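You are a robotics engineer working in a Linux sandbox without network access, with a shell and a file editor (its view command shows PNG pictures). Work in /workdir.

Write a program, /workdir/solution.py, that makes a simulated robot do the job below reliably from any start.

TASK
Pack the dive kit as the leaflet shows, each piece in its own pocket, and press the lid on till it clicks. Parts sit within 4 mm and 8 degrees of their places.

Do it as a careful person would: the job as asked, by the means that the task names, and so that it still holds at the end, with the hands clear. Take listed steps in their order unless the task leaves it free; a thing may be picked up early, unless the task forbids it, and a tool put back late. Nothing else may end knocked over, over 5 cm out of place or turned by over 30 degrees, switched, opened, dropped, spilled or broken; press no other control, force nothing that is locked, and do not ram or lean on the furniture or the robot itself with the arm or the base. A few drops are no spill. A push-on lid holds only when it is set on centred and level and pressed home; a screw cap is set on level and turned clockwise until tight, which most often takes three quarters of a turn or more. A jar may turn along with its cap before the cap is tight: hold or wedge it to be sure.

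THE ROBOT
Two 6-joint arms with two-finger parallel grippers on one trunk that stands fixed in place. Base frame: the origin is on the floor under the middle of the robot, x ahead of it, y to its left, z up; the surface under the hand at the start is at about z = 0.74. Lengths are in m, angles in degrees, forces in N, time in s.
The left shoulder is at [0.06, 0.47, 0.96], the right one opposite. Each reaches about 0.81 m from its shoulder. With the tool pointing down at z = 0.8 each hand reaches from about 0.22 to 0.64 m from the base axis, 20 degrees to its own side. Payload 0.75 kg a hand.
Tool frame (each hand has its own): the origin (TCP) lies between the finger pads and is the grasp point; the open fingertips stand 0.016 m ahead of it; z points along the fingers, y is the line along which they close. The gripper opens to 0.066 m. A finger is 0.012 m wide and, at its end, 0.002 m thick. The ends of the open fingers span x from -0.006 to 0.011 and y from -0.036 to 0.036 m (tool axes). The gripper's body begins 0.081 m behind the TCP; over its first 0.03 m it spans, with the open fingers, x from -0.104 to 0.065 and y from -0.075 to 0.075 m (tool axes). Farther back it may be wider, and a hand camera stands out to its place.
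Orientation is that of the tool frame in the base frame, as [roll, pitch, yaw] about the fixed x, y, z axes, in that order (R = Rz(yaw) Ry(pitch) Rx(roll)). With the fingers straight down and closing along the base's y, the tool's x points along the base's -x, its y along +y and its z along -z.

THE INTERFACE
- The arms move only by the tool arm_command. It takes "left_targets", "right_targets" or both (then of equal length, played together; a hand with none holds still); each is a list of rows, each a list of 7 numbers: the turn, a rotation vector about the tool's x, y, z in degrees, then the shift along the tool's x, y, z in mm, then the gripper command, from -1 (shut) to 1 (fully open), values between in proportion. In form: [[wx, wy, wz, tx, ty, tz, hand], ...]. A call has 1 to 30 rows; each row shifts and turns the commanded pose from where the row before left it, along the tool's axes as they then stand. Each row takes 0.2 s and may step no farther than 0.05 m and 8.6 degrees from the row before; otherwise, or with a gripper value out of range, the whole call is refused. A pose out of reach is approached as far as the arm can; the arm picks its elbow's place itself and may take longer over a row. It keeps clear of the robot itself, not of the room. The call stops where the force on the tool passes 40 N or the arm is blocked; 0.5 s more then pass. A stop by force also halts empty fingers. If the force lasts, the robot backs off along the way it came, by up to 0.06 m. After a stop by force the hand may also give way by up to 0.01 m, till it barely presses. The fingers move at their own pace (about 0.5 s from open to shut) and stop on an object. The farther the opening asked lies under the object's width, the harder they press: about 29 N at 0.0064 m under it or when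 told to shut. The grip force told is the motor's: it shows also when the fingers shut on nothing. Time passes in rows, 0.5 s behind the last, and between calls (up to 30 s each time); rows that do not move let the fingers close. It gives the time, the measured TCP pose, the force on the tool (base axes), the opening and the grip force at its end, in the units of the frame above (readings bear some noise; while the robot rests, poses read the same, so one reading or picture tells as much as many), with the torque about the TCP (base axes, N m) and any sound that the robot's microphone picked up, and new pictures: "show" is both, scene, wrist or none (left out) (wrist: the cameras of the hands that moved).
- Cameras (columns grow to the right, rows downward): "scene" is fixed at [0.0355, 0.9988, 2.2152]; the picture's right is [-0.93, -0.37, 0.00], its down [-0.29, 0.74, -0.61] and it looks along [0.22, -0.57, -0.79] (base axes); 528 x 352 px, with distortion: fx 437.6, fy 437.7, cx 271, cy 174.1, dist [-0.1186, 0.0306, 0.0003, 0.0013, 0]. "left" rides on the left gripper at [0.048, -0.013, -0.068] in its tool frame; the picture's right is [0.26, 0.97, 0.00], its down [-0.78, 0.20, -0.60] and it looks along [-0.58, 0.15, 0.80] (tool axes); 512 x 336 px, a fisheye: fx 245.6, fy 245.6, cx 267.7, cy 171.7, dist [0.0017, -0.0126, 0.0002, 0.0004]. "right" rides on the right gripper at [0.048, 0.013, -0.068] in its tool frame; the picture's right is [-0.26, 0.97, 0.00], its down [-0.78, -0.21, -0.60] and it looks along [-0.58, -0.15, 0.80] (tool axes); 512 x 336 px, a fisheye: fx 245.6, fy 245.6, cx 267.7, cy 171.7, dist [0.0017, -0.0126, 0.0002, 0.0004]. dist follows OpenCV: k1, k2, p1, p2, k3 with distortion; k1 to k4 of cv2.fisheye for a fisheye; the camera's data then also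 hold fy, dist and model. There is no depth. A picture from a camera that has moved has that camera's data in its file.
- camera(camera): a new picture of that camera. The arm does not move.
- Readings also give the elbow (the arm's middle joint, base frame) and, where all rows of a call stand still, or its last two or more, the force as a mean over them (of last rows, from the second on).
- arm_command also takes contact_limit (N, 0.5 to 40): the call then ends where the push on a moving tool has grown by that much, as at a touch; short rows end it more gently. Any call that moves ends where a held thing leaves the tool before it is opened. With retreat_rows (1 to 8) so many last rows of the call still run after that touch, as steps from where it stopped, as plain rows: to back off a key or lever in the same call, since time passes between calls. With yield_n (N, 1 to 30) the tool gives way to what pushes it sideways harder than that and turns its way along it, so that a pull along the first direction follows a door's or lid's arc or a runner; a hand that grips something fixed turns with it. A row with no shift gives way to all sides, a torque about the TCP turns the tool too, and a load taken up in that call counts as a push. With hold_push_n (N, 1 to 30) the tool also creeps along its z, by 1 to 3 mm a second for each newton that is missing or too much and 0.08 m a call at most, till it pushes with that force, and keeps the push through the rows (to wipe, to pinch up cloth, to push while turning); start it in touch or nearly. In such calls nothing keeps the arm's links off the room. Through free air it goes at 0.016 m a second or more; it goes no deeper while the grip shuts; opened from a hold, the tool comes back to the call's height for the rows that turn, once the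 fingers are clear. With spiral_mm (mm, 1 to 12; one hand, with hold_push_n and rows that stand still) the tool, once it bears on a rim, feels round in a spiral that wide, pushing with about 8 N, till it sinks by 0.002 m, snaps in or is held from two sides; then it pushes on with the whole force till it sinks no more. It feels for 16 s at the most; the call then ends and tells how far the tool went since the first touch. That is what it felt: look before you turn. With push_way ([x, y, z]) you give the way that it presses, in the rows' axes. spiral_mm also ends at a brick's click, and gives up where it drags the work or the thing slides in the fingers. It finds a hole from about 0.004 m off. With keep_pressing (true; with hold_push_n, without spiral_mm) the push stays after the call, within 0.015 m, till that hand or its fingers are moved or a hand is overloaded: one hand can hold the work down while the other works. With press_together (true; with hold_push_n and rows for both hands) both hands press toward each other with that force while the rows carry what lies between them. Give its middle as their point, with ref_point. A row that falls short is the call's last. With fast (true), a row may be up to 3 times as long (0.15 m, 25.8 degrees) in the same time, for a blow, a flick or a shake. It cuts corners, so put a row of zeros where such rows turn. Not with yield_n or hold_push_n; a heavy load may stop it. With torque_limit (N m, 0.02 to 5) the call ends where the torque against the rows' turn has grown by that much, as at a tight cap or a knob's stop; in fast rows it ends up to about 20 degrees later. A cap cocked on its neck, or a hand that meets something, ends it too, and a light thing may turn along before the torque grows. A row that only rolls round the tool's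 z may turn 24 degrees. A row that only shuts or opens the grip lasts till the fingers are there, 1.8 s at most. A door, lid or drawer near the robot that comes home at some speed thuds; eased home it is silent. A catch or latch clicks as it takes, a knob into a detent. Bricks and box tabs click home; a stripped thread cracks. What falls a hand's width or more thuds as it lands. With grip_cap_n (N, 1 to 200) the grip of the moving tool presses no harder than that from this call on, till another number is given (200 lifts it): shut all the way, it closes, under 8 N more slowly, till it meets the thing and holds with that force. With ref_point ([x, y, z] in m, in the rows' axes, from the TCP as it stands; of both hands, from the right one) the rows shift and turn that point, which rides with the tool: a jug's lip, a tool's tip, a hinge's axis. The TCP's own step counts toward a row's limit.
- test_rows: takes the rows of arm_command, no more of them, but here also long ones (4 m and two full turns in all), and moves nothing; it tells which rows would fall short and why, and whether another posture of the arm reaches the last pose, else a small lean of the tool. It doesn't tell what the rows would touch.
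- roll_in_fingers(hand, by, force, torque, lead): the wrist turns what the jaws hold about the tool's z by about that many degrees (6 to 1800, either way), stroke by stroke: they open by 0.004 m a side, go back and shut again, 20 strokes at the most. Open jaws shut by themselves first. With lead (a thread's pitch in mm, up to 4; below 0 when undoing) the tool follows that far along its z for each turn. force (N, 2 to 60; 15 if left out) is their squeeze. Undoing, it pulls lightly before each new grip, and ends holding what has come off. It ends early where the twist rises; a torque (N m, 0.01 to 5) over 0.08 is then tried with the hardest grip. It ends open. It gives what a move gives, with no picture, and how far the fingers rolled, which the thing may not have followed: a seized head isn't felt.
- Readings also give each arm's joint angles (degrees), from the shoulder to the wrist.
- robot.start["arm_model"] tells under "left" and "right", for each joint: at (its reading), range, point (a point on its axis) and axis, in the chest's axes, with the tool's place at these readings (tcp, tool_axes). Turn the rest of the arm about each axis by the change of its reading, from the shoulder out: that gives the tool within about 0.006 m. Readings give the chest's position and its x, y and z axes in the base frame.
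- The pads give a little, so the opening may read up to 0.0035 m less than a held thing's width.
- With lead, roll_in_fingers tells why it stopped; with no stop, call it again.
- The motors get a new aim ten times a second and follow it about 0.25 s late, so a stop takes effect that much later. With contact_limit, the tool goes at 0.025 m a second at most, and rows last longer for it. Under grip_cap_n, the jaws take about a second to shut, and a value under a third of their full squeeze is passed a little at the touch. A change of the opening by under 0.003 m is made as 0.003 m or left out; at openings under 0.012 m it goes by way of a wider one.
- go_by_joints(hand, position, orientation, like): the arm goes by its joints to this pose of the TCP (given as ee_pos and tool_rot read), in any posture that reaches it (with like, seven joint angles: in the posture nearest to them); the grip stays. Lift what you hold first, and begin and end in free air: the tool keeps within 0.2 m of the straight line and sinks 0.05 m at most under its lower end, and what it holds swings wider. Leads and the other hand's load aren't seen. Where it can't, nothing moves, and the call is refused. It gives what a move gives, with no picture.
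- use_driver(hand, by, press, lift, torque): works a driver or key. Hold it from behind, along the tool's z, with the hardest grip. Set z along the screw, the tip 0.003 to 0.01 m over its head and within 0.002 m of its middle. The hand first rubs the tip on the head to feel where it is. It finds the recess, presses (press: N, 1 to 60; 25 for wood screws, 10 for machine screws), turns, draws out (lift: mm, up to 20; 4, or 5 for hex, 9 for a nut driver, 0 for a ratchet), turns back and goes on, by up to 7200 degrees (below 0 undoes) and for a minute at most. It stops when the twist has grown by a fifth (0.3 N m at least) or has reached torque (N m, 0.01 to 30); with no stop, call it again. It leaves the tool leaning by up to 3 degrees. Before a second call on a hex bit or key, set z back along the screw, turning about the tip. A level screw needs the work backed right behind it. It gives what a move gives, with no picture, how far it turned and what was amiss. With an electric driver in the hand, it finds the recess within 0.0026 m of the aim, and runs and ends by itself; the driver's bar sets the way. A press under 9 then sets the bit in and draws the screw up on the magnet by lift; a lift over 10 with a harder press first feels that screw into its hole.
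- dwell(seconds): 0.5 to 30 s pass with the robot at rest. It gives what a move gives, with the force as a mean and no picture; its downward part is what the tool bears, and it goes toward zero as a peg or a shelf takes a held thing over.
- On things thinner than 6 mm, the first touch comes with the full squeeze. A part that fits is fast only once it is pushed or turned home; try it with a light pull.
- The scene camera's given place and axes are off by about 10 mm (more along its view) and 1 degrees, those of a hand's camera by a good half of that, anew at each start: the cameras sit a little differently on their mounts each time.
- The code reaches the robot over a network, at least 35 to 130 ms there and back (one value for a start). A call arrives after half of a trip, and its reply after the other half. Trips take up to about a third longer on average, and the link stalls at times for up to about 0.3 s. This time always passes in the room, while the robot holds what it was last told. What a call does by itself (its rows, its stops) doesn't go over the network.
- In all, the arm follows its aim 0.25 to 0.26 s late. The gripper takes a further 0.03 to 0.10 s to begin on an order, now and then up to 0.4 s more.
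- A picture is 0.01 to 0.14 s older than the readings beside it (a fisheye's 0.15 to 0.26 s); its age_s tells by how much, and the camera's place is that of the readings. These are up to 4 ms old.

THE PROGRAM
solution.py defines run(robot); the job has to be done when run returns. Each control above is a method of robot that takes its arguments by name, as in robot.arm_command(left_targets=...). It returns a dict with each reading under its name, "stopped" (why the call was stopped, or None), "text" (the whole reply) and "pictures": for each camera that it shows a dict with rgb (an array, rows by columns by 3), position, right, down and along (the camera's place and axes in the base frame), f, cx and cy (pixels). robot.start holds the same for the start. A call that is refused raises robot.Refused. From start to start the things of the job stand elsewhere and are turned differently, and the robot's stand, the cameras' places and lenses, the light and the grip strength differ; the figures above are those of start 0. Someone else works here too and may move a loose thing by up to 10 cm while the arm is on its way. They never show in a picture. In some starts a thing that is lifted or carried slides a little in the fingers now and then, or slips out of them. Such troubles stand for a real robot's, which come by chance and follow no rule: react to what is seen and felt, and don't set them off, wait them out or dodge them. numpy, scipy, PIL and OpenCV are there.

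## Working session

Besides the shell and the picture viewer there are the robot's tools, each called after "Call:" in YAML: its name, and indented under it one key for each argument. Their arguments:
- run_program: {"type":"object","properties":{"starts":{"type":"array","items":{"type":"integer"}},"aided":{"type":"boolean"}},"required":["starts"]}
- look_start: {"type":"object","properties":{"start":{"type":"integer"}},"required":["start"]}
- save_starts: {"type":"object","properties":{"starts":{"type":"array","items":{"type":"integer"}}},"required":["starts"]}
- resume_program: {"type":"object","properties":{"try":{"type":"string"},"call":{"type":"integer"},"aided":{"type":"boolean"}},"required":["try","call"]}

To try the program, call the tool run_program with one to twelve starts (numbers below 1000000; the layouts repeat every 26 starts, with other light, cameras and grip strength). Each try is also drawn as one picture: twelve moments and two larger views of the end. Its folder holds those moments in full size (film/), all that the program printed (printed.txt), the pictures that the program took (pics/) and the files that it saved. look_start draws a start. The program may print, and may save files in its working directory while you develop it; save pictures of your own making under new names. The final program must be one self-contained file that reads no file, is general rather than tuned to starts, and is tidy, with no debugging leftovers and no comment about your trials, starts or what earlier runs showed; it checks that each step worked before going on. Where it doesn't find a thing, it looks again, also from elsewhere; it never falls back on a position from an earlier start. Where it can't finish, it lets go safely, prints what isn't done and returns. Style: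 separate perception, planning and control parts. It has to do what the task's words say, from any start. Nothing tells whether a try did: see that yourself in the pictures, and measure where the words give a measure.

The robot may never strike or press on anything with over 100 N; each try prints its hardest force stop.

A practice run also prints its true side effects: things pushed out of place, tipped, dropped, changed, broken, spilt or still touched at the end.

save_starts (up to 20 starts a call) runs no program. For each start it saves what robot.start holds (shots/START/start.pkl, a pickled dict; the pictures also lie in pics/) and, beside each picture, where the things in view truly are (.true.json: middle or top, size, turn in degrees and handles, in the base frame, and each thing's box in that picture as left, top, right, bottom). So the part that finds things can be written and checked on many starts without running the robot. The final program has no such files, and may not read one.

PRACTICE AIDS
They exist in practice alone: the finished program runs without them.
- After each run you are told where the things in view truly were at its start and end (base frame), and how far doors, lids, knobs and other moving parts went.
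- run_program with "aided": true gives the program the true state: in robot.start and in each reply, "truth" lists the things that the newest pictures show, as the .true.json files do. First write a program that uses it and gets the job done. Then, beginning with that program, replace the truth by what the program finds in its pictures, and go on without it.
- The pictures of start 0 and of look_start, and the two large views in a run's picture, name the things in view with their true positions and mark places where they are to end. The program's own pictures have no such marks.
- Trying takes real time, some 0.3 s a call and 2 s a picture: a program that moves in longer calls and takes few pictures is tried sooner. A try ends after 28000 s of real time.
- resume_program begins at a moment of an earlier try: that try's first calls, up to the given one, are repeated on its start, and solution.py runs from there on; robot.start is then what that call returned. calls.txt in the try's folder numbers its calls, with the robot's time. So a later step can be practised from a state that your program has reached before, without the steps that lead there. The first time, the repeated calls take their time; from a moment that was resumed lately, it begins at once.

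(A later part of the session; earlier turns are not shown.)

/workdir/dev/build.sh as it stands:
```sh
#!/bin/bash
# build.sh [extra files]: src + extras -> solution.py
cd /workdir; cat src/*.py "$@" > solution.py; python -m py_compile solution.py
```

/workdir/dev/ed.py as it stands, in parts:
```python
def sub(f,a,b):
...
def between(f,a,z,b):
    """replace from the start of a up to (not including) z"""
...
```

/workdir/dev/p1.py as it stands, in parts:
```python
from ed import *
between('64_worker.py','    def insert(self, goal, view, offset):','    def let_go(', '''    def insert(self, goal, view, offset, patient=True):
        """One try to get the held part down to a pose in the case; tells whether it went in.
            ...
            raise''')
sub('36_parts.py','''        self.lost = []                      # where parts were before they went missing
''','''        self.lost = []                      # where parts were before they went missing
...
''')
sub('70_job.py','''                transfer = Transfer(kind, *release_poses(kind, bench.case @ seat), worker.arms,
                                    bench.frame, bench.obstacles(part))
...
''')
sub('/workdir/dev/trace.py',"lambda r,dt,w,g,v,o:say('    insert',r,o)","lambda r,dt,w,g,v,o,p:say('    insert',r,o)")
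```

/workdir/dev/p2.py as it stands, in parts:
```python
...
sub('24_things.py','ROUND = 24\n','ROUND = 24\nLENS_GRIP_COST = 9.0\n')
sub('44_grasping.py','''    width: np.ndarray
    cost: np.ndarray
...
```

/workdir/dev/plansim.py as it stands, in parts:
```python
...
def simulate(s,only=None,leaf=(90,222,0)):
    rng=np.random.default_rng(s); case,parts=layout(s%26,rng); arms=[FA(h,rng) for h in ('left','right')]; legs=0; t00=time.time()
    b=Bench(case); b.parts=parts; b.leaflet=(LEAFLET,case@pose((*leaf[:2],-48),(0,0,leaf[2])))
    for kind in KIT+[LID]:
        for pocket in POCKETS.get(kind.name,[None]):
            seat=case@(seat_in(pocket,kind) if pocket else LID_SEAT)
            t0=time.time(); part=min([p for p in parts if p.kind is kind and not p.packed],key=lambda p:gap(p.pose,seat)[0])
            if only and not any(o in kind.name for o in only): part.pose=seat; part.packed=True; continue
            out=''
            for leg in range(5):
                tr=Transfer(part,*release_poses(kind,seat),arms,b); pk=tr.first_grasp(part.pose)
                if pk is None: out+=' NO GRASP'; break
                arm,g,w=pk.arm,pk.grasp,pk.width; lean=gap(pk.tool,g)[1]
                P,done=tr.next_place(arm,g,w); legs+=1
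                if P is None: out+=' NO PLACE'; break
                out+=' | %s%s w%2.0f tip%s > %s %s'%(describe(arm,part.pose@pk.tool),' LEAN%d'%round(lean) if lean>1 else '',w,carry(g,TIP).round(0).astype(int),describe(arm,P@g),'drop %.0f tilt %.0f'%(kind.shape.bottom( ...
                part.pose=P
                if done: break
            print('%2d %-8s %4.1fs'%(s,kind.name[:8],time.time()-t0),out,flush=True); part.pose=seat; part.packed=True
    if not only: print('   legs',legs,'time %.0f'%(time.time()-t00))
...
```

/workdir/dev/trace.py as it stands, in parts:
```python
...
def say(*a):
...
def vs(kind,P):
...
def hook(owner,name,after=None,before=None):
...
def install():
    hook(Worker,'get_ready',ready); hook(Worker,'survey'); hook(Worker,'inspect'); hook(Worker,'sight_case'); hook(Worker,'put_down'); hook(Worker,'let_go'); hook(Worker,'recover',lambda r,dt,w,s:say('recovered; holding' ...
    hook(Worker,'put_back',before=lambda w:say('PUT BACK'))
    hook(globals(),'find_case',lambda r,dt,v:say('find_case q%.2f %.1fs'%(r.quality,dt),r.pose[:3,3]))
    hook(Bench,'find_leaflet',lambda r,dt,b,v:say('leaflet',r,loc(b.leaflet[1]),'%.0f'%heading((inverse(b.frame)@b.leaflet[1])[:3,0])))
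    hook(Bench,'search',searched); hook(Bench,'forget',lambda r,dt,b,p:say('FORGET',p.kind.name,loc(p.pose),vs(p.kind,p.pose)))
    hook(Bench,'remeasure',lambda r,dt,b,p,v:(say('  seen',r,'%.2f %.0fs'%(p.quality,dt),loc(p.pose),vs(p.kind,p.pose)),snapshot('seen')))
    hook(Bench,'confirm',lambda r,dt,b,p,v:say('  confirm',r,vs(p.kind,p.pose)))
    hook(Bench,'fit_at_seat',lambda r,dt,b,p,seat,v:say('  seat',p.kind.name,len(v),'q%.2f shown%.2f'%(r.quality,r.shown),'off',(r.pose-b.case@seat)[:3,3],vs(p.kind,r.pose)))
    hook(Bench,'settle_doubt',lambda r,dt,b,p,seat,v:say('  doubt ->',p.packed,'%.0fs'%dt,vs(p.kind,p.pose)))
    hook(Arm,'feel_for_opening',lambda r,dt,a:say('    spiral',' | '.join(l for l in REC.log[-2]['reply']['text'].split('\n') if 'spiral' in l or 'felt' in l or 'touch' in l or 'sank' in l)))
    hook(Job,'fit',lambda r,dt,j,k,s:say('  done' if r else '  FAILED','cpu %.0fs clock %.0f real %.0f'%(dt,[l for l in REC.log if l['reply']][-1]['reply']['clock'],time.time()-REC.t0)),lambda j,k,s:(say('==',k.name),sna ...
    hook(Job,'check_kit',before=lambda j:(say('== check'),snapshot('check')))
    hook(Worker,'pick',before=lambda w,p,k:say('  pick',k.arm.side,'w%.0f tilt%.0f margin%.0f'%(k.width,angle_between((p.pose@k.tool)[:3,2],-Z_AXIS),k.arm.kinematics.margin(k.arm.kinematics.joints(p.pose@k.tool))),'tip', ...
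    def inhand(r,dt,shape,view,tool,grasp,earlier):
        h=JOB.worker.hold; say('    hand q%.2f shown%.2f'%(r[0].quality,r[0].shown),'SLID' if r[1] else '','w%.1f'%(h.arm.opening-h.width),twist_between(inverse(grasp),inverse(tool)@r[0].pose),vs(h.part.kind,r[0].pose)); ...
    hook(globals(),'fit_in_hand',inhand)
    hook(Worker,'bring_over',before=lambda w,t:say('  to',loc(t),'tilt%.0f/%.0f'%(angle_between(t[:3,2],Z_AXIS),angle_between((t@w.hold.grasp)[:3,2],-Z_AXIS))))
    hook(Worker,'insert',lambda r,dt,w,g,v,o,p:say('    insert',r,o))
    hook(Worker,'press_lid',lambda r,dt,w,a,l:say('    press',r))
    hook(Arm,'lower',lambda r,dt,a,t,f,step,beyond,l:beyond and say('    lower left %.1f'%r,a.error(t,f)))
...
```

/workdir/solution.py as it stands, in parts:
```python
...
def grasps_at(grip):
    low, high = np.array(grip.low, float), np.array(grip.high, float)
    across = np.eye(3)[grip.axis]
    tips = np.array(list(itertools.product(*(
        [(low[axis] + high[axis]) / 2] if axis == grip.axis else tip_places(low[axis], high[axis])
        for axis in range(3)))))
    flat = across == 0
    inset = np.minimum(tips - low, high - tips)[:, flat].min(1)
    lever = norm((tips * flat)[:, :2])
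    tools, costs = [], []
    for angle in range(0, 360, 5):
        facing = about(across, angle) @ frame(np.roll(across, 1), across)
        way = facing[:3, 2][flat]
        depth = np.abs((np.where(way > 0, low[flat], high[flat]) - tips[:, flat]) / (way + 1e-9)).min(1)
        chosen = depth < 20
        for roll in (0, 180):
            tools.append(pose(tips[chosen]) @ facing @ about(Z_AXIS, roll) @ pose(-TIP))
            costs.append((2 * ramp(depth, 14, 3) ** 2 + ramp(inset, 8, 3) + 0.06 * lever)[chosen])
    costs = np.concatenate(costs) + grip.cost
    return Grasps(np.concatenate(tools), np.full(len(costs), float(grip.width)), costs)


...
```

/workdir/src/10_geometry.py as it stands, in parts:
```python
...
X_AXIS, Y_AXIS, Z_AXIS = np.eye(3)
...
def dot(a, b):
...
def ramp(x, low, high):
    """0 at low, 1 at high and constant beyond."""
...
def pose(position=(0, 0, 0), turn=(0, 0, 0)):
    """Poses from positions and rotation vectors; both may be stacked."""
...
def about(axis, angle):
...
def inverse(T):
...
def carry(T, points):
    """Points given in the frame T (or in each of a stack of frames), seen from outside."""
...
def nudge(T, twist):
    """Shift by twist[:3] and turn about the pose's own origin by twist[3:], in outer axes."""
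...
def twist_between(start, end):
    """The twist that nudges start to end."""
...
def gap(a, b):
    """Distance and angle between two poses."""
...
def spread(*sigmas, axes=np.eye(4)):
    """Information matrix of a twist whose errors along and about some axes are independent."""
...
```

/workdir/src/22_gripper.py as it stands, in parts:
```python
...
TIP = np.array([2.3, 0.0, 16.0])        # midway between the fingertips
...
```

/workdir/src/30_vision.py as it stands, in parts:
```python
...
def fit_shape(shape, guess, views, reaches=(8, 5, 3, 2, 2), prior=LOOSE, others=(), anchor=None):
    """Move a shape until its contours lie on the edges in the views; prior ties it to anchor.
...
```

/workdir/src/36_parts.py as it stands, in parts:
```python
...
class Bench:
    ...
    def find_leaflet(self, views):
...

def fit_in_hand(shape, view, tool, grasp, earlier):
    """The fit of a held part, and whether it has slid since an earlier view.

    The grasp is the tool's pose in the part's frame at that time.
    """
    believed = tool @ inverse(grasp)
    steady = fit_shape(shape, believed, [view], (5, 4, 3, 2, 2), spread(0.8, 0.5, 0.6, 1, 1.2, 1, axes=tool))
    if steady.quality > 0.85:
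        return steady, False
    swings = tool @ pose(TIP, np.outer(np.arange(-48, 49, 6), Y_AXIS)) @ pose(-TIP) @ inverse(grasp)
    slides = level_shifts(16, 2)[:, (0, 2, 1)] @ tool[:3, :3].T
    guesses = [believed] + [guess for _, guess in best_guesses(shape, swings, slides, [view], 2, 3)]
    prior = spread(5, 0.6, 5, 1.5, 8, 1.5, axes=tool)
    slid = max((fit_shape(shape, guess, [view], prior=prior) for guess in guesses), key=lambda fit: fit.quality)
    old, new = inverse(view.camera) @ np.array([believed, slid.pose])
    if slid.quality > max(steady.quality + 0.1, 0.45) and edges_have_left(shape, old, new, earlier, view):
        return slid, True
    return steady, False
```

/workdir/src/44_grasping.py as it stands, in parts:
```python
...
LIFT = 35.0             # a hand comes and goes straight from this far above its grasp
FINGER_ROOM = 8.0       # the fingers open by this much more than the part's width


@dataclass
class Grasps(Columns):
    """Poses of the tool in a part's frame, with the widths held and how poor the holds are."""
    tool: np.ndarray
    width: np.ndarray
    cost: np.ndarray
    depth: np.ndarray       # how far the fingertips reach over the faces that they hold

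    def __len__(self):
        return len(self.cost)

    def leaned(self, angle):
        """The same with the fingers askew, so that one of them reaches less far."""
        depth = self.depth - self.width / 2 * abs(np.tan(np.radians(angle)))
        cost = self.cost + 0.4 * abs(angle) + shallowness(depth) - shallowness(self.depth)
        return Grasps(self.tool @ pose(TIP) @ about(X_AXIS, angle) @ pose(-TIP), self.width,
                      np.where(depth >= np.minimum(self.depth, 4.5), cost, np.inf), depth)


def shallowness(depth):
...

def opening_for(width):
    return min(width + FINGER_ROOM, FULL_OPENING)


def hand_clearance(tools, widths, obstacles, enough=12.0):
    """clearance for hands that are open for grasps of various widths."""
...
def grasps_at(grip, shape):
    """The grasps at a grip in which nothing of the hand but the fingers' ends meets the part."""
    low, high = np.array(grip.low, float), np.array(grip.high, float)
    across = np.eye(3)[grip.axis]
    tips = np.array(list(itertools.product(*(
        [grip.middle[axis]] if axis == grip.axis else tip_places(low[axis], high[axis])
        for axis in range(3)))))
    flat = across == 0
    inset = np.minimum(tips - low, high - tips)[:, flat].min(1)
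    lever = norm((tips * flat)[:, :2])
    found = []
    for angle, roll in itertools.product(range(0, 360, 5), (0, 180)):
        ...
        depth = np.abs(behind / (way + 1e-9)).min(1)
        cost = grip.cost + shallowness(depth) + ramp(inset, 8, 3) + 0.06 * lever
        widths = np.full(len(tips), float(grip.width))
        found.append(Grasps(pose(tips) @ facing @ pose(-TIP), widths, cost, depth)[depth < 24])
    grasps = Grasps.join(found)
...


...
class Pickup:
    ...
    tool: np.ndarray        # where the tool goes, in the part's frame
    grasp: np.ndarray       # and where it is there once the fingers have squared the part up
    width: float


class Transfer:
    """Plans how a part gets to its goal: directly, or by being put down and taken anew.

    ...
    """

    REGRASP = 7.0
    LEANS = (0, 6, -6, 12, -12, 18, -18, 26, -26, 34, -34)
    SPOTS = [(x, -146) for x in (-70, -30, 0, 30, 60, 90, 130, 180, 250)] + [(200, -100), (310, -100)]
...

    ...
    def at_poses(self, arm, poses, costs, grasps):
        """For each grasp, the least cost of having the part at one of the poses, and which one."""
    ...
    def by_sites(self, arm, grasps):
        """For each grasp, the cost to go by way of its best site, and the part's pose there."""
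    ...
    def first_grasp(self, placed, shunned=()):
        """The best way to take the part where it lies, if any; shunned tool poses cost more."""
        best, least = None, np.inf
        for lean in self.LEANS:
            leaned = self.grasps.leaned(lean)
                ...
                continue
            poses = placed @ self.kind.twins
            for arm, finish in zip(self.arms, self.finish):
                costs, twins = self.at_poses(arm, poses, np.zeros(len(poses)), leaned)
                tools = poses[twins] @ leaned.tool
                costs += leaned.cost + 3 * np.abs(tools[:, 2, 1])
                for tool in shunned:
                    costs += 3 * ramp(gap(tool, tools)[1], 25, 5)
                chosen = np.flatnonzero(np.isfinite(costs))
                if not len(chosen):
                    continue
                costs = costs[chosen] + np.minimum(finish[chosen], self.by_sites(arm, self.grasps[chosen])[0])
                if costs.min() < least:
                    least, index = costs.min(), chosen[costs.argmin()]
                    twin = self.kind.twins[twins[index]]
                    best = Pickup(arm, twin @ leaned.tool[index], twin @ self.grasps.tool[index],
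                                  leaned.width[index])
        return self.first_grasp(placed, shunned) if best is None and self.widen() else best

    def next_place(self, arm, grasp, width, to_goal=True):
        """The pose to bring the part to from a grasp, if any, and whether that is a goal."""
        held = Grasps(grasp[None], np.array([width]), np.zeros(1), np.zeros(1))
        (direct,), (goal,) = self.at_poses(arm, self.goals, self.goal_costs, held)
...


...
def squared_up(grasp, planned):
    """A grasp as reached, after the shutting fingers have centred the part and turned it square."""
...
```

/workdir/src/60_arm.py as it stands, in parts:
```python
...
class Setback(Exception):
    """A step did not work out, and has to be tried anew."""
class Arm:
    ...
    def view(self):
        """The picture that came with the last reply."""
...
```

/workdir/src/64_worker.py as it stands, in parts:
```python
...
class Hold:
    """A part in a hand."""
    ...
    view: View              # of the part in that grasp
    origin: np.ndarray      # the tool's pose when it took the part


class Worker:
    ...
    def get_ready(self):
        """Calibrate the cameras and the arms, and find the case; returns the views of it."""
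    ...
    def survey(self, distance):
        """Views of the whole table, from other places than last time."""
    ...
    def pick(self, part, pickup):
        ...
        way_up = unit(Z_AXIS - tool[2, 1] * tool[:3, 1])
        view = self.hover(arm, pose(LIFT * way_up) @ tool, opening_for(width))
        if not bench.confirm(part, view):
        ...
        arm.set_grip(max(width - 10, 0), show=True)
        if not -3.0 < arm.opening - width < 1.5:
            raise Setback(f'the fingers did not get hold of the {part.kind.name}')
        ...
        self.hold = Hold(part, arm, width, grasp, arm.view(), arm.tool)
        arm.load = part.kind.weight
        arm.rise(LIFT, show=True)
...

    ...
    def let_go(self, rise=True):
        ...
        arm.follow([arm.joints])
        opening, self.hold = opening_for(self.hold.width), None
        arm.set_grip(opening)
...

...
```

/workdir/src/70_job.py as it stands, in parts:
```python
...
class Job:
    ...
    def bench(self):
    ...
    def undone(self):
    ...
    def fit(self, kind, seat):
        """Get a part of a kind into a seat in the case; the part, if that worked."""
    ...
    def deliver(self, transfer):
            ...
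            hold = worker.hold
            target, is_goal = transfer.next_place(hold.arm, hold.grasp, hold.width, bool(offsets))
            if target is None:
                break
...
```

View /workdir/view/a.png

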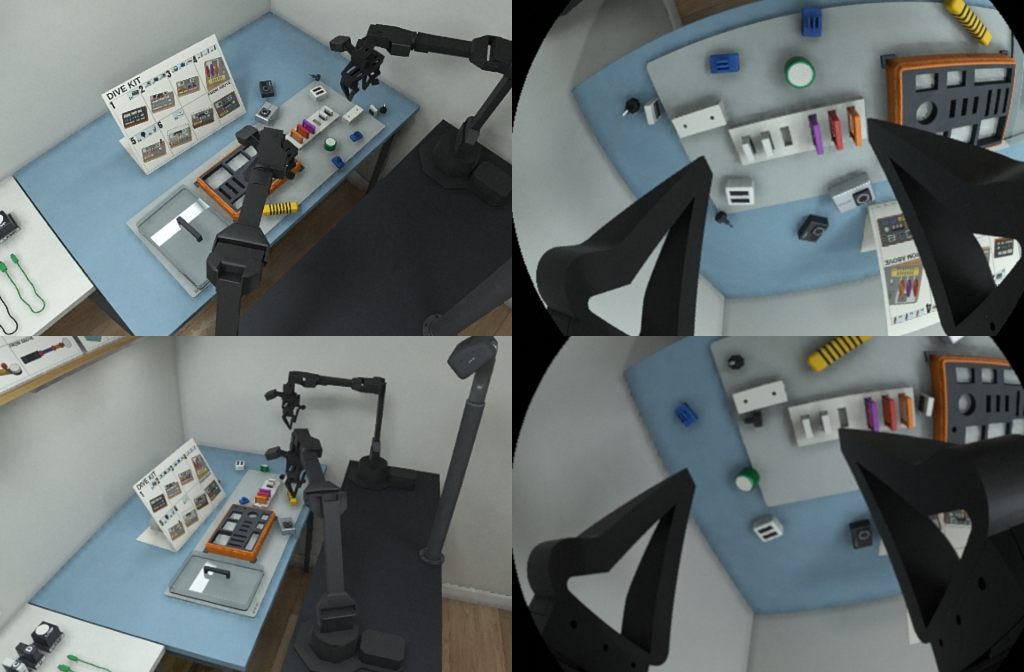

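```bash
cd /workdir/dev; cat > p3.py <<'EOF'
from ed import *
between('44_grasping.py','    depth: np.ndarray ','def opening_for','''    spare: np.ndarray       # how far the fingertips may stray along the part's axes and still hold

    def __len__(self):
        return len(self.cost)

    def skewed(self, shape, axis, angle):
        """The same, turned about an axis through the fingertips and opened wider to make up for it."""
        if not angle:
            return self
        tool = nudge(self.tool @ pose(TIP), (0, 0, 0, *(angle * axis))) @ pose(-TIP)
        square, askew = self.tool[:, :3, 1], tool[:, :3, 1]
        stray = np.abs(askew / dot(askew, square)[:, None] - square) * self.width[:, None] / 2
        width = self.width + SKEW_ROOM
        good = (stray <= self.spare).all(1)
        good[good] = hand_clearance(tool[good], width[good], [(shape, np.eye(4))]) > 2.0
        return Grasps(tool, width, np.where(good, self.cost + 0.4 * abs(angle), np.inf), self.spare)


''')
sub('44_grasping.py','''than the part's width
''','''than the part's width
SKEW_ROOM = 14.0        # and by this much more again where they come at it askew
''')
sub('44_grasping.py','''    inset = np.minimum(tips - low, high - tips)[:, flat].min(1)
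''','''    insets = np.minimum(tips - low, high - tips)
    inset, spare = insets[:, flat].min(1), np.maximum(insets - 3, 0.5)
''')
sub('44_grasping.py','shallowness(depth) + ramp','2 * ramp(depth, 14, 3) ** 2 + ramp')
sub('44_grasping.py','cost, depth)[depth < 24]','cost, spare)[depth < 20]')
sub('44_grasping.py','''    grasp: np.ndarray       # and where it is there once the fingers have squared the part up
    width: float
''','''    width: float
    opening: float
    skew: float             # about the vertical, from a square grasp to this one
''')
sub('44_grasping.py','LEANS = (0, 6, -6, 12, -12, 18, -18, 26, -26, 34, -34)','SKEWS = (0, 8, -8, 15, -15, 22, -22, 30, -30)')
between('44_grasping.py','        for lean in self.LEANS:','        return self.first_grasp(placed, shunned) if','''        poses = placed @ self.kind.twins
        for skew in self.SKEWS:
            if least < 0.4 * abs(skew) + self.REGRASP + 3:
                break
            grasps = self.grasps.skewed(self.kind.shape, placed[2, :3], skew)
            for arm, finish in zip(self.arms, self.finish):
                costs, twins = self.at_poses(arm, poses, np.zeros(len(poses)), grasps)
                tools = poses[twins] @ grasps.tool
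                costs += grasps.cost + 3 * np.abs(tools[:, 2, 1])
                for tool in shunned:
                    costs += 3 * ramp(gap(tool, tools)[1], 25, 5)
                chosen = np.flatnonzero(np.isfinite(costs))
                if not len(chosen):
                    continue
                onward = self.by_sites(arm, self.grasps[chosen])[0]
                costs = costs[chosen] + (onward if skew else np.minimum(finish[chosen], onward))
                if costs.min() < least:
                    least, index = costs.min(), chosen[costs.argmin()]
                    best = Pickup(arm, inverse(placed) @ tools[index], self.grasps.width[index],
                                  opening_for(grasps.width[index]), skew)
''')
sub('44_grasping.py','np.zeros(1), np.zeros(1))','np.zeros(1), np.zeros((1, 3)))')
sub('64_worker.py','@ tool, opening_for(width))','@ tool, pickup.opening)')
between('64_worker.py','        if not -3.0 < arm.opening - width < 1.5:','        arm.load = part.kind.weight','''        if not width - 3.0 < arm.opening < (pickup.opening - 2 if pickup.skew else width + 1.5):
            raise Setback(f'the fingers did not get hold of the {part.kind.name}')
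        if pickup.skew:
            grasp = inverse(fit_in_pinch(part, arm.view(), carry(arm.tool, TIP), pickup.skew)) @ arm.tool
        else:
            grasp = squared_up(inverse(part.pose) @ arm.tool, pickup.tool)
        self.hold = Hold(part, arm, width, grasp, arm.view(), arm.tool, square=not pickup.skew)
''')
sub('64_worker.py','''when it took the part
''','''when it took the part
    square: bool            # whether the fingers lie flat on the part
''')
sub('64_worker.py','opening_for(self.hold.width), None','opening_for(max(self.hold.width, arm.opening)), None')
sub('70_job.py','''hold.width, bool(offsets))''','''hold.width,
                                                  to_goal=hold.square and bool(offsets))''')
sub('36_parts.py','def fit_in_hand(','''def fit_in_pinch(part, view, tips, skew):
    """The pose of a part that fingers, shutting askew about a point, may have turned towards square."""
    guesses = pose(tips) @ about(Z_AXIS, np.linspace(0, skew, 4)) @ pose(-tips) @ part.pose
    return max((fit_shape(part.kind.shape, guess, [view], prior=spread(3, 3, 1, 2, 2, 5)) for guess in guesses),
               key=lambda fit: fit.quality).pose


def fit_in_hand(''')
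sub('/workdir/dev/trace.py',"'LEAN' if gap(k.tool,k.grasp)[1]>1 else ''","'SKEW %d'%k.skew if k.skew else ''")
sub('/workdir/dev/trace.py',"    hook(globals(),'fit_in_hand',inhand)\n","    hook(globals(),'fit_in_hand',inhand)\n    hook(globals(),'fit_in_pinch',lambda r,dt,p,v,t,s:say('    pinch turned',twist_between(p.pose,r),'opening %.1f'%JOB.worker.active.opening,vs(p.kind,r)))\n")
sub('/workdir/dev/plansim.py',"arm,g,w=pk.arm,pk.grasp,pk.width; lean=gap(pk.tool,g)[1]","arm,g,w=pk.arm,pk.tool,pk.width; lean=abs(pk.skew)")
sub('/workdir/dev/plansim.py',"tr.next_place(arm,g,w)","tr.next_place(arm,g,w,not pk.skew)")
EOF
python p3.py; cd ..;  (timeout 570 python dev/plansim.py "[12,3,6,20,22,24]" housing camera > /tmp/a.txt 2>&1 &) ; timeout 570 python dev/plansim.py "[23,5,16,18]" housing camera > /tmp/b.txt 2>&1; sleep 12; sort -n /tmp/a.txt /tmp/b.txt | cut -c1-260; cat dev/e11.py
```

```text
                                ~~~~~~~~^^^^^^^^^^^^^^^^
                         ~~~^^^^^^^^^^^^^^^^^^^^^^^^^^^^^^^^^^^^^^^^^^^^^^^^^^^^^^^^^^^^^^^^^^^^^^^^^^^^^^^^^^^^^^^^
    for s in eval(sys.argv[1]): simulate(s,sys.argv[2:])
    t0=time.time(); part=min([p for p in parts if p.kind is kind and not p.packed],key=lambda p:gap(p.pose,seat)[0])
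  File "/workdir/dev/plansim.py", line 36, in simulate
  File "/workdir/dev/plansim.py", line 51, in <module>
Traceback (most recent call last):
ValueError: min() iterable argument is empty
 3 camera    1.1s  | r t40 m 8 e70 w46 tip[10  0  1] > r t41 m 4 e42 drop 6 tilt 10
 3 housing   3.3s  | r t32 m 3 e40 w33 tip[15 -3 14] > r t45 m14 e68 [ -30. -146.]z1 | l t20 m25 e94 w58 tip[0 0 2] > l t20 m 7 e49 drop 6 tilt 0
 5 camera    4.4s  | r t15 m16 e111 w46 tip[-10   0  -3] > r t15 m11 e53 [  30. -146.]z1 | l t45 m 7 e100 w46 tip[-20   0   1] > l t46 m 2 e43 drop 6 tilt 10
 5 housing   2.5s  | r t35 m11 e56 w33 tip[15  0 14] > r t55 m13 e73 [  30. -146.]z0 | l t45 m19 e83 w33 tip[15  0 14] > l t45 m13 e65 drop 0 tilt 0
 6 camera    1.7s  | r t35 m35 e112 w46 tip[20  0  1] > r t36 m 7 e37 drop 6 tilt 10
 6 housing   3.6s  | r t33 m14 e53 w33 tip[15  0 14] > r t45 m17 e66 [ -30. -146.]z1 | l t15 m28 e95 w58 tip[ 0  0 -1] > l t15 m13 e47 drop 9 tilt 0
12 camera   21.0s  NO GRASP
12 housing   3.2s  | r t30 m 6 e70 w33 tip[15  0 14] > r t30 m17 e74 [ 180. -146.]z1 | l t45 m 5 e45 w58 tip[-20   0   2] > l t45 m15 e60 drop 6 tilt 0
16 camera    9.8s  | r t42 m 1 e45 LEAN22 w46 tip[-10   0   3] > r t49 m15 e78 [ 310. -100.]z1 | r t15 m32 e99 w46 tip[-10   0  -3] > r t15 m12 e58 [  30. -146.]z1 | l t45 m 6 e98 w46 tip[-20   0   1] > l t46 m 5 e41 drop 6 tilt 10
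16 housing   7.4s  | r t35 m 9 e57 w58 tip[ 0  0 -1] > r t35 m22 e84 [ 310. -100.]z1 | r t40 m31 e107 w58 tip[ 0  0 -4] > r t50 m10 e64 [  30. -146.]z0 | l t35 m22 e80 w58 tip[0 0 5] > l t55 m 4 e44 drop 6 tilt 0
20 camera    2.4s  | r t25 m22 e86 w46 tip[ 0  0 -3] > r t25 m11 e60 [ -70. -146.]z1 | l t35 m12 e52 w46 tip[0 0 1] > l t35 m 7 e36 drop 6 tilt 0
20 housing   2.9s  | r t10 m12 e58 w58 tip[ 0  0 -1] > r t10 m14 e62 [   0. -146.]z1 | l t20 m26 e85 w58 tip[0 0 2] > l t20 m15 e47 drop 6 tilt 0
22 housing   3.3s  | r t15 m10 e44 w58 tip[ 0  0 -1] > r t15 m29 e83 [  60. -146.]z1 | l t20 m19 e75 w58 tip[0 0 2] > l t20 m10 e52 drop 6 tilt 0
23 camera   26.4s  NO GRASP
23 housing   1.6s  | r t50 m 6 e50 w58 tip[20  0  2] > r t51 m 2 e36 drop 9 tilt 10


def RESUME(job):
    keep=('buckle','float','red filter','battery','screw'); seen={}
    S=[]
    for k,s in job.seats:
        seen[k.name]=seen.get(k.name,0)+1
        if k.name in keep and (seen[k.name]==1 or k.name=='screw'): S.append((k,s))
    job.seats=S[::-1]; job.packed=[None]*len(S)
    Job.OFFSETS[0]=(1.6,1.6,0)
```

```bash
cd /workdir; cat > dev/e13.py <<'EOF'


def RESUME(job):
    job.seats=job.seats[:2]; job.packed=[None]*2
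    def run():
        views = job.worker.get_ready()
        job.bench.find_leaflet(views)
        job.survey(280.0, views)
        for index in job.undone(): job.packed[index] = job.fit(*job.seats[index])
    job.run=run
EOF
dev/build.sh dev/trace.py dev/e13.py
```

```text
(no output)
```

Call:
run_program:
  starts: [12,23,16,5]
  aided: true

```text
start 12: the program ran to its end; ended at 408 s after 155 calls; force stops 0; side effects: none; picture: runs/022_start12/film.png
truly, at the start (base frame, m): silver housing middle [0.652, -0.239, 0.768], turned 104.0 degrees; kit camera middle [0.748, -0.33, 0.755], turned 145.0 degrees; twin charger middle [0.591, -0.442, 0.762], turned 76.0 degrees; yellow float middle [0.351, 0.002, 0.762], turned -128.0 degrees; green dive light middle [0.405, -0.295, 0.763], turned 45.0 degrees; blue buckle middle [0.367, -0.391, 0.761], turned -103.0 degrees; blue buckle middle [0.341, -0.263, 0.761], turned 167.0 degrees; red filter middle [0.5, -0.26, 0.774], turned 0.0 degrees; purple filter middle [0.5, -0.29, 0.774], turned 0.0 degrees; orange filter middle [0.5, -0.23, 0.774], turned 0.0 degrees; white battery middle [0.398, -0.525, 0.757], turned 165.0 degrees; white battery middle [0.5, -0.365, 0.769], turned 0.0 degrees; white battery middle [0.5, -0.395, 0.769], turned 0.0 degrees; black knob screw middle [0.664, -0.501, 0.76], turned -72.0 degrees; black knob screw middle [0.379, -0.564, 0.762], turned 69.0 degrees; clear case lid middle [0.475, 0.251, 0.779], turned -177.0 degrees
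truly, at the end (base frame, m): silver housing middle [0.56, 0.069, 0.786], turned -90.0 degrees; kit camera middle [0.561, -0.016, 0.789], turned -90.0 degrees; twin charger middle [0.591, -0.442, 0.762], turned 76.0 degrees; yellow float middle [0.351, 0.002, 0.762], turned -128.0 degrees; green dive light middle [0.405, -0.295, 0.763], turned 45.0 degrees; blue buckle middle [0.367, -0.391, 0.761], turned -103.0 degrees; blue buckle middle [0.341, -0.263, 0.761], turned 167.0 degrees; red filter middle [0.5, -0.26, 0.774], turned 0.0 degrees; purple filter middle [0.5, -0.29, 0.774], turned 0.0 degrees; orange filter middle [0.5, -0.23, 0.774], turned 0.0 degrees; white battery middle [0.398, -0.525, 0.757], turned 165.0 degrees; white battery middle [0.5, -0.365, 0.769], turned 0.0 degrees; white battery middle [0.5, -0.395, 0.769], turned 0.0 degrees; black knob screw middle [0.664, -0.501, 0.76], turned -72.0 degrees; black knob screw middle [0.379, -0.564, 0.762], turned 69.0 degrees; clear case lid middle [0.475, 0.251, 0.779], turned -177.0 degrees
The lid is not on.

start 23: the program ran to its end; ended at 355 s after 120 calls; force stops 0; side effects: none; picture: runs/022_start23/film.png
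truly, at the start (base frame, m): silver housing middle [0.349, -0.104, 0.768], turned 118.0 degrees; kit camera middle [0.772, -0.325, 0.755], turned -178.0 degrees; twin charger middle [0.705, -0.522, 0.754], turned -75.0 degrees; yellow float middle [0.385, -0.318, 0.762], turned -65.0 degrees; green dive light middle [0.577, -0.524, 0.759], turned 59.0 degrees; blue buckle middle [0.428, -0.593, 0.753], turned -163.0 degrees; blue buckle middle [0.578, -0.232, 0.761], turned 47.0 degrees; red filter middle [0.5, -0.26, 0.774], turned 0.0 degrees; purple filter middle [0.5, -0.29, 0.774], turned 0.0 degrees; orange filter middle [0.5, -0.23, 0.774], turned 0.0 degrees; white battery middle [0.497, -0.186, 0.765], turned -14.0 degrees; white battery middle [0.5, -0.365, 0.769], turned 0.0 degrees; white battery middle [0.5, -0.395, 0.769], turned 0.0 degrees; black knob screw middle [0.47, -0.486, 0.761], turned 169.0 degrees; black knob screw middle [0.371, -0.476, 0.77], turned 141.0 degrees; clear case lid middle [0.5, 0.258, 0.779], turned 0.0 degrees
truly, at the end (base frame, m): silver housing middle [0.56, 0.066, 0.786], turned -90.0 degrees; kit camera middle [0.558, -0.017, 0.789], turned -90.0 degrees; twin charger middle [0.705, -0.522, 0.754], turned -75.0 degrees; yellow float middle [0.385, -0.318, 0.762], turned -65.0 degrees; green dive light middle [0.577, -0.524, 0.759], turned 59.0 degrees; blue buckle middle [0.428, -0.593, 0.753], turned -163.0 degrees; blue buckle middle [0.578, -0.232, 0.761], turned 47.0 degrees; red filter middle [0.5, -0.26, 0.774], turned 0.0 degrees; purple filter middle [0.5, -0.29, 0.774], turned 0.0 degrees; orange filter middle [0.5, -0.23, 0.774], turned 0.0 degrees; white battery middle [0.497, -0.186, 0.765],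 turned -14.0 degrees; white battery middle [0.5, -0.365, 0.769], turned 0.0 degrees; white battery middle [0.5, -0.395, 0.769], turned 0.0 degrees; black knob screw middle [0.47, -0.486, 0.761], turned 169.0 degrees; black knob screw middle [0.371, -0.476, 0.77], turned 141.0 degrees; clear case lid middle [0.5, 0.258, 0.779], turned 0.0 degrees
The lid is not on.

start 16: the program ran to its end; ended at 412 s after 126 calls; force stops 0; side effects: none; picture: runs/022_start16/film.png
truly, at the start (base frame, m): silver housing middle [0.686, -0.189, 0.768], turned -154.0 degrees; kit camera middle [0.715, -0.307, 0.762], turned 70.0 degrees; twin charger middle [0.729, -0.413, 0.758], turned -116.0 degrees; yellow float middle [0.376, -0.204, 0.762], turned 88.0 degrees; green dive light middle [0.364, -0.464, 0.76], turned -173.0 degrees; blue buckle middle [0.417, -0.372, 0.761], turned 132.0 degrees; blue buckle middle [0.417, -0.069, 0.761], turned -99.0 degrees; red filter middle [0.55, -0.21, 0.774], turned 0.0 degrees; purple filter middle [0.55, -0.24, 0.774], turned 0.0 degrees; orange filter middle [0.55, -0.18, 0.774], turned 0.0 degrees; white battery middle [0.55, -0.315, 0.769], turned 0.0 degrees; white battery middle [0.55, -0.345, 0.769], turned 0.0 degrees; black knob screw middle [0.424, -0.2, 0.761], turned -68.0 degrees; black knob screw middle [0.485, -0.603, 0.762], turned 6.0 degrees; clear case lid middle [0.631, 0.338, 0.778], turned 179.0 degrees; slotted holder middle [0.55, -0.263, 0.756], turned -90.0 degrees
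truly, at the end (base frame, m): silver housing middle [0.61, 0.117, 0.786], turned -90.0 degrees; kit camera middle [0.804, -0.336, 0.755], turned 58.0 degrees; twin charger middle [0.729, -0.413, 0.758], turned -116.0 degrees; yellow float middle [0.376, -0.204, 0.762], turned 88.0 degrees; green dive light middle [0.364, -0.464, 0.76], turned -173.0 degrees; blue buckle middle [0.417, -0.372, 0.761], turned 132.0 degrees; blue buckle middle [0.417, -0.069, 0.761], turned -99.0 degrees; red filter middle [0.55, -0.21, 0.774], turned 0.0 degrees; purple filter middle [0.55, -0.24, 0.774], turned 0.0 degrees; orange filter middle [0.55, -0.18, 0.774], turned 0.0 degrees; white battery middle [0.597, -0.456, 0.765], turned -2.0 degrees; white battery middle [0.55, -0.315, 0.769], turned 0.0 degrees; white battery middle [0.55, -0.345, 0.769], turned 0.0 degrees; black knob screw middle [0.424, -0.2, 0.761], turned -68.0 degrees; black knob screw middle [0.485, -0.603, 0.762], turned 6.0 degrees; clear case lid middle [0.631, 0.338, 0.778], turned 179.0 degrees
Setback: no hand can take the camera
Setback: no hand can take the camera
Not packed: camera
The lid is not on.

start 5: the program ran to its end; ended at 428 s after 186 calls; force stops 0; side effects: none; picture: runs/022_start5/film.png
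truly, at the start (base frame, m): silver housing middle [0.699, -0.246, 0.768], turned -67.0 degrees; kit camera middle [0.446, -0.302, 0.763], turned 174.0 degrees; twin charger middle [0.711, -0.519, 0.754], turned 77.0 degrees; yellow float middle [0.434, -0.167, 0.762], turned -179.0 degrees; green dive light middle [0.641, -0.398, 0.763], turned -96.0 degrees; blue buckle middle [0.415, -0.088, 0.761], turned -116.0 degrees; blue buckle middle [0.383, -0.45, 0.761], turned -145.0 degrees; red filter middle [0.55, -0.21, 0.774], turned 0.0 degrees; purple filter middle [0.55, -0.24, 0.774], turned 0.0 degrees; orange filter middle [0.55, -0.18, 0.774], turned 0.0 degrees; white battery middle [0.53, -0.522, 0.757], turned 89.0 degrees; white battery middle [0.55, -0.315, 0.769], turned 0.0 degrees; white battery middle [0.575, -0.397, 0.765], turned -47.0 degrees; black knob screw middle [0.695, -0.354, 0.753], turned 90.0 degrees; black knob screw middle [0.383, -0.334, 0.753], turned -88.0 degrees; clear case lid middle [0.629, 0.337, 0.779], turned -172.0 degrees
truly, at the end (base frame, m): silver housing middle [0.61, 0.118, 0.786], turned -89.0 degrees; kit camera middle [0.61, 0.034, 0.789], turned -89.0 degrees; twin charger middle [0.711, -0.519, 0.754], turned 77.0 degrees; yellow float middle [0.434, -0.167, 0.762], turned -179.0 degrees; green dive light middle [0.641, -0.398, 0.763], turned -96.0 degrees; blue buckle middle [0.415, -0.088, 0.761], turned -116.0 degrees; blue buckle middle [0.383, -0.45, 0.761], turned -145.0 degrees; red filter middle [0.55, -0.21, 0.774], turned 0.0 degrees; purple filter middle [0.55, -0.24, 0.774], turned 0.0 degrees; orange filter middle [0.55, -0.18, 0.774], turned 0.0 degrees; white battery middle [0.53, -0.522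, 0.757], turned 89.0 degrees; white battery middle [0.55, -0.315, 0.769], turned 0.0 degrees; white battery middle [0.575, -0.397, 0.765], turned -47.0 degrees; black knob screw middle [0.695, -0.354, 0.753], turned 90.0 degrees; black knob screw middle [0.383, -0.334, 0.753], turned -88.0 degrees; clear case lid middle [0.629, 0.337, 0.779], turned -172.0 degrees
The lid is not on.
```

```bash
cd /workdir; for s in 12 16 5; do echo "--- $s"; grep -v "found" runs/022_start$s/trace.txt | tail -n +4 | cut -c1-170; done; grep -h "leaflet\|pick" runs/022_start23/trace.txt
```

```text
--- 12
  33 leaflet True [-28 226 -48] -4
  48 search 46s 30 views {'thorough': False} missing []
  48 == housing
  50   seen True 0.84 1s [219 145 -20] err[ 2.7  0.4 -0. ] yaw-0.2 tilt2/0
  50   pick right w33 tilt32 margin11 tip [15.2  0.  14.2] 
  53   confirm True err[ 0.6 -0.9  0.8] yaw0.2 tilt1/0
  60     hand q0.94 shown0.72  w-0.3 [-0.1 -0.1 -0.3 -0.1 -0.7 -0.1] err[ 0.3 -0.6  0.6] yaw0.1 tilt1/1
  60   to [ 180 -146  -20] tilt0/30
  62     hand q0.87 shown0.73  w-0.3 [-1.  -0.4 -2.2 -0.5 -1.1 -0.3] err[-0.6 -0.3  0.6] yaw-0.1 tilt1/1
  67     lower left 2.0 [-0.5  0.1 -2.  -0.2 -0.3 -0.1]
  72   seen True 0.75 1s [ 179 -149  -20] err[-0.9 -0.3  0.2] yaw0.3 tilt0/0
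  72   pick left w58 tilt50 margin4 tip [-20.   0.   2.] 
  75   confirm True err[-1.  -0.2  1.2] yaw-0.1 tilt1/0
  83     hand q0.79 shown0.93  w-0.7 [ 0.2  0.2 -0.4 -0.1 -0.3 -0.1] err[-1.2  0.3  0.6] yaw-0.2 tilt1/0
  83   to [-88  50   7] tilt0/50
  85     hand q0.42 shown0.95  w-0.7 [ 0.3 -0.5  0.8 -0.4 -0.7 -0.1] err[ 0.9  1.2 -2.8] yaw0.6 tilt0/2 <<<
  93     lower left -0.8 [ 0.4  0.2  0.8 -0.4 -0.1 -0.1]
  93     insert True (0, 0, 0)
  96   seat housing 1 q0.75 shown0.62 off [-0.5  1.7  1. ] err[-0.5  0.7  1. ] yaw0.5 tilt1/0
  96   done cpu 7s clock 301 real 240
  96 == camera
  99   seen True 0.88 0s [311 240 -31] err[ 1.8 -0.6  1.7] yaw0.0 tilt0/0
  99   pick right w46 tilt50 margin2 tip [20.  0.  1.] SKEW 15
 101   confirm True err[ 2.2 -1.   1.9] yaw-0.3 tilt0/0 <<<
 107     pinch turned [ 2.  -0.2 -0.4  0.   2.3  2.3] opening 47.2 err[ 0.1 -2.2  0.5] yaw-3.0 tilt2/0
 108     hand q0.85 shown0.86  w1.2 [-0.1  0.   0.1 -0.1  0.3 -0.2] err[ 0.3 -2.   0.6] yaw-3.8 tilt3/1
 108   to [ 180 -146  -24] tilt0/52
 110     hand q0.79 shown0.86  w1.2 [-0.4 -0.8  0.  -0.8  0.2 -0.9] err[-1.4  0.3 -0.9] yaw-2.5 tilt0/3
 115     lower left 0.6 [-1.3 -2.1 -0.6 -0.3  0.4 -0.3]
 120   seen True 0.96 1s [ 177 -142  -24] err[ 0.1 -0.9  0.8] yaw0.1 tilt0/0
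 120   pick right w46 tilt50 margin20 tip [20.  0.  1.] 
 122   confirm True err[ 0.  -0.8  1. ] yaw0.0 tilt0/0
 131     hand q0.84 shown0.82  w-0.8 [ 0.4 -0.   0.3 -0.1  0.3 -0.2] err[-0.8 -0.6  0.1] yaw0.3 tilt0/0
 131   to [-4 50  8] tilt0/50
 134     hand q0.74 shown0.82  w-0.8 [-0.5  0.2 -0.5 -0.3 -0.4  0. ] err[ 0.2 -0.   1.6] yaw-0.5 tilt1/1
 151     lower left -1.9 [-0.1  0.2  1.9  0.1  0.2 -0.1]
 151     insert True (0, 0, 0)
 154   seat camera 1 q0.75 shown0.79 off [1.1 0.4 0.7] err[0.1 0.4 1.2] yaw0.2 tilt2/0
 154   done cpu 7s clock 404 real 320
 155 PRINT The lid is not on.
--- 16
  29 leaflet True [ 58 234 -47] -0
  43 search 48s 30 views {'thorough': False} missing []
  43 == housing
  45   seen True 0.83 1s [219 127 -19] err[0.6 0.  0.6] yaw-0.2 tilt0/0
  45   pick right w58 tilt35 margin8 tip [ 0. -0. -1.] 
  47   confirm True err[ 0.7 -0.3  0.7] yaw-1.1 tilt0/0
  55     hand q0.63 shown0.86  w-0.6 [ 0.5  0.2 -0.5 -1.4  1.  -1.1] err[-0.3 -0.2  0.3] yaw0.8 tilt2/1
  55   to [ 310 -100  -20] tilt0/35
  57     hand q0.49 shown0.88  w-0.6 [ 0.   0.7 -1.1 -0.9  0.  -0.5] err[ 1.2 -0.5  1.2] yaw0.1 tilt1/1
  62     lower left 1.3 [-0.3  0.2 -1.3  0.   0.2 -0.3]
  67   seen True 0.90 0s [309 -99 -20] err[-0.1 -0.   0.5] yaw0.3 tilt0/0
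  67   pick right w58 tilt40 margin31 tip [-0.  0. -4.] 
  70   confirm True err[-0.2  0.3  0.8] yaw0.1 tilt0/0
  77     hand q0.71 shown0.88  w-0.6 [-0.2  0.   0.1  0.1 -0.6 -0.4] err[-0.2  0.6  1.1] yaw0.0 tilt1/0
  77   to [ -70 -146    0] tilt90/50
  80     hand q0.77 shown0.88  w-0.6 [ 0.1 -0.2  0.4  0.2 -0.1 -0.3] err[-0.  -0.3  0.1] yaw0.0 tilt90/90
  84     lower left 0.3 [-0.2  0.1 -0.3  0.2 -0.2 -0.1]
  90   seen True 0.64 1s [ -70 -146    0] err[-0.6  0.2  0.1] yaw0.0 tilt90/90
  90   pick left w58 tilt45 margin25 tip [-10.   0.   2.] 
  93   confirm True err[-1.3 -0.3  0.3] yaw0.0 tilt90/90
 101     hand q0.73 shown0.84  w-0.6 [ 0.2  0.3 -0.6  0.2  0.3 -0.1] err[-1.6 -0.9  1. ] yaw0.0 tilt90/90
 101   to [-88  50   7] tilt0/45
 103     hand q0.93 shown0.83  w-0.6 [ 0.1  0.6 -1.8 -0.2 -1.1 -0.3] err[-0.6  1.1  1.8] yaw-0.3 tilt2/1
 111     lower left -0.7 [-0.  -0.9  0.7 -0.2  0.   0.2]
 111     insert True (0, 0, 0)
 114   seat housing 1 q0.95 shown0.86 off [ 0.4 -0.8  0.8] err[0.4 0.2 0.8] yaw-0.5 tilt1/0
 114   done cpu 14s clock 325 real 275
 114 == camera
 117   seen False 0.89 7s [338 155 -26] err[-88.7  28.3   6.9] yaw12.4 tilt12/0 <<<
 117 FORGET camera [338 155 -26] err[-88.7  28.3   6.9] yaw12.4 tilt12/0 <<<
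 117 search 1s 2 views {} missing []
 119   seen True 0.94 0s [366 244 -32] err[0.5 0.1 1.1] yaw-0.1 tilt0/0
 119 PRINT Setback: no hand can take the camera
 121 recovered; holding False
 123   seen True 0.91 0s [366 244 -32] err[0.2 0.2 0.7] yaw-0.1 tilt0/0
 123 PRINT Setback: no hand can take the camera
 125 recovered; holding False
 125   FAILED cpu 46s clock 407 real 358
 126 PRINT Not packed: camera
 126 PRINT The lid is not on.
--- 5
  32 leaflet True [100 226 -48] -4
  46 search 47s 30 views {'thorough': False} missing []
  46 == housing
  49   seen True 0.79 2s [276 139 -20] err[-0.2 -0.2  0.3] yaw0.0 tilt0/0
  49   pick right w33 tilt35 margin12 tip [15.2 -0.  14.2] 
  51   confirm True err[ 0.4 -0.1  0.6] yaw-1.0 tilt1/0
  58     hand q0.79 shown0.84  w-0.1 [ 0.5 -0.1 -0.7 -0.1  0.4 -0.2] err[-0.2  0.   1.1] yaw-0.7 tilt2/1
  58   to [  30 -146  -11] tilt90/55
  61     hand q0.66 shown0.84  w-0.1 [-1.2 -0.3  1.6 -1.8  1.6  0.2] err[-0.4 -0.4 -2.9] yaw0.0 tilt91/90
  65     lower left -0.8 [ 0.6  0.1  0.8  0.1  0.2 -0.3]
  71   seen True 0.66 1s [  31 -147  -11] err[-0.9  1.3  0.1] yaw0.0 tilt90/90
  71   pick left w33 tilt45 margin21 tip [15.2 -0.  14.2] 
  75   confirm True err[-1.9 -0.5  0.7] yaw0.0 tilt89/90
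  83     hand q0.73 shown0.83  w-0.1 [ 1.1  0.1  1.2 -0.9  0.6  0.9] err[-2.4 -0.7  0.9] yaw0.0 tilt90/90
  83   to [-88  50  -2] tilt0/45
  86     hand q0.53 shown0.83  w-0.1 [ 1.1  0.1  0.8 -0.3  0.6  0.8] err[-1.1  0.1  1.3] yaw-1.2 tilt1/1
  99     lower left 20.9 [ -0.9   1.4 -20.9   0.2   0.3   0.2]
 120     lower left 1.1 [-1.9  0.4 -1.1 -0.2  0.6  0.1]
 120     insert True (0, 0, 0)
 123   seat housing 1 q0.93 shown0.68 off [0.4 0.2 0.8] err[-0.6  0.2  0.8] yaw-0.3 tilt0/0
 123   done cpu 9s clock 316 real 262
 123 == camera
 126   seen True 0.98 0s [ 332 -114  -24] err[-0.3 -0.   0.6] yaw-0.5 tilt0/0
 126   pick right w46 tilt10 margin22 tip [-10.  -0.  -3.] 
 129   confirm True err[-0.4  0.   0.8] yaw-0.4 tilt0/0
 136     hand q0.91 shown0.85  w-0.8 [ 0.1 -0.2  0.  -0.1  0.   0.3] err[-0.9 -0.2  0. ] yaw0.5 tilt0/0
 136   to [  30 -146  -24] tilt0/10
 139     hand q0.92 shown0.85  w-0.8 [ 0.  -0.2 -0.3 -0.2 -0.   0.3] err[-0.1  0.3  0.9] yaw-0.1 tilt0/1
 146     lower left 1.2 [-1.2 -2.1 -1.2 -0.6  0.5 -0.1]
 151   seen True 0.89 0s [  27 -144  -24] err[-0.4 -0.2  1.1] yaw0.1 tilt0/0
 151   pick left w46 tilt30 margin9 tip [-20.  -0.   1.] 
 154   confirm True err[-1.3 -0.5  0.8] yaw0.1 tilt0/0
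 161     hand q0.96 shown0.85  w-0.8 [ 1.8  0.1  0.5 -0.3  0.3  0. ] err[-0.3  0.6  0.4] yaw-0.3 tilt1/1
 161   to [-4 47 11] tilt10/31
 163     hand q0.77 shown0.86  w-0.8 [ 2.2 -0.1 -0.4 -0.3  0.4 -0.3] err[-0.1 -0.5 -0.8] yaw-0.2 tilt10/10
 182     lower left -0.1 [ 0.   0.2  0.1  0.1  0.3 -0.1]
 182     insert True (0, 0, 0)
 185   seat camera 1 q0.74 shown1.00 off [-0.1 -0.5 -0.8] err[-0.1 -0.5 -0.3] yaw-0.5 tilt2/0
 185   done cpu 6s clock 424 real 343
 186 PRINT The lid is not on.
  32 leaflet True [ 35 184 -47] -5
  49   pick right w58 tilt45 margin8 tip [20. -0.  2.] 
  73   pick right w46 tilt45 margin5 tip [20.  0. -3.] SKEW 15
  94   pick right w46 tilt45 margin24 tip [-0. -0.  1.] 
```

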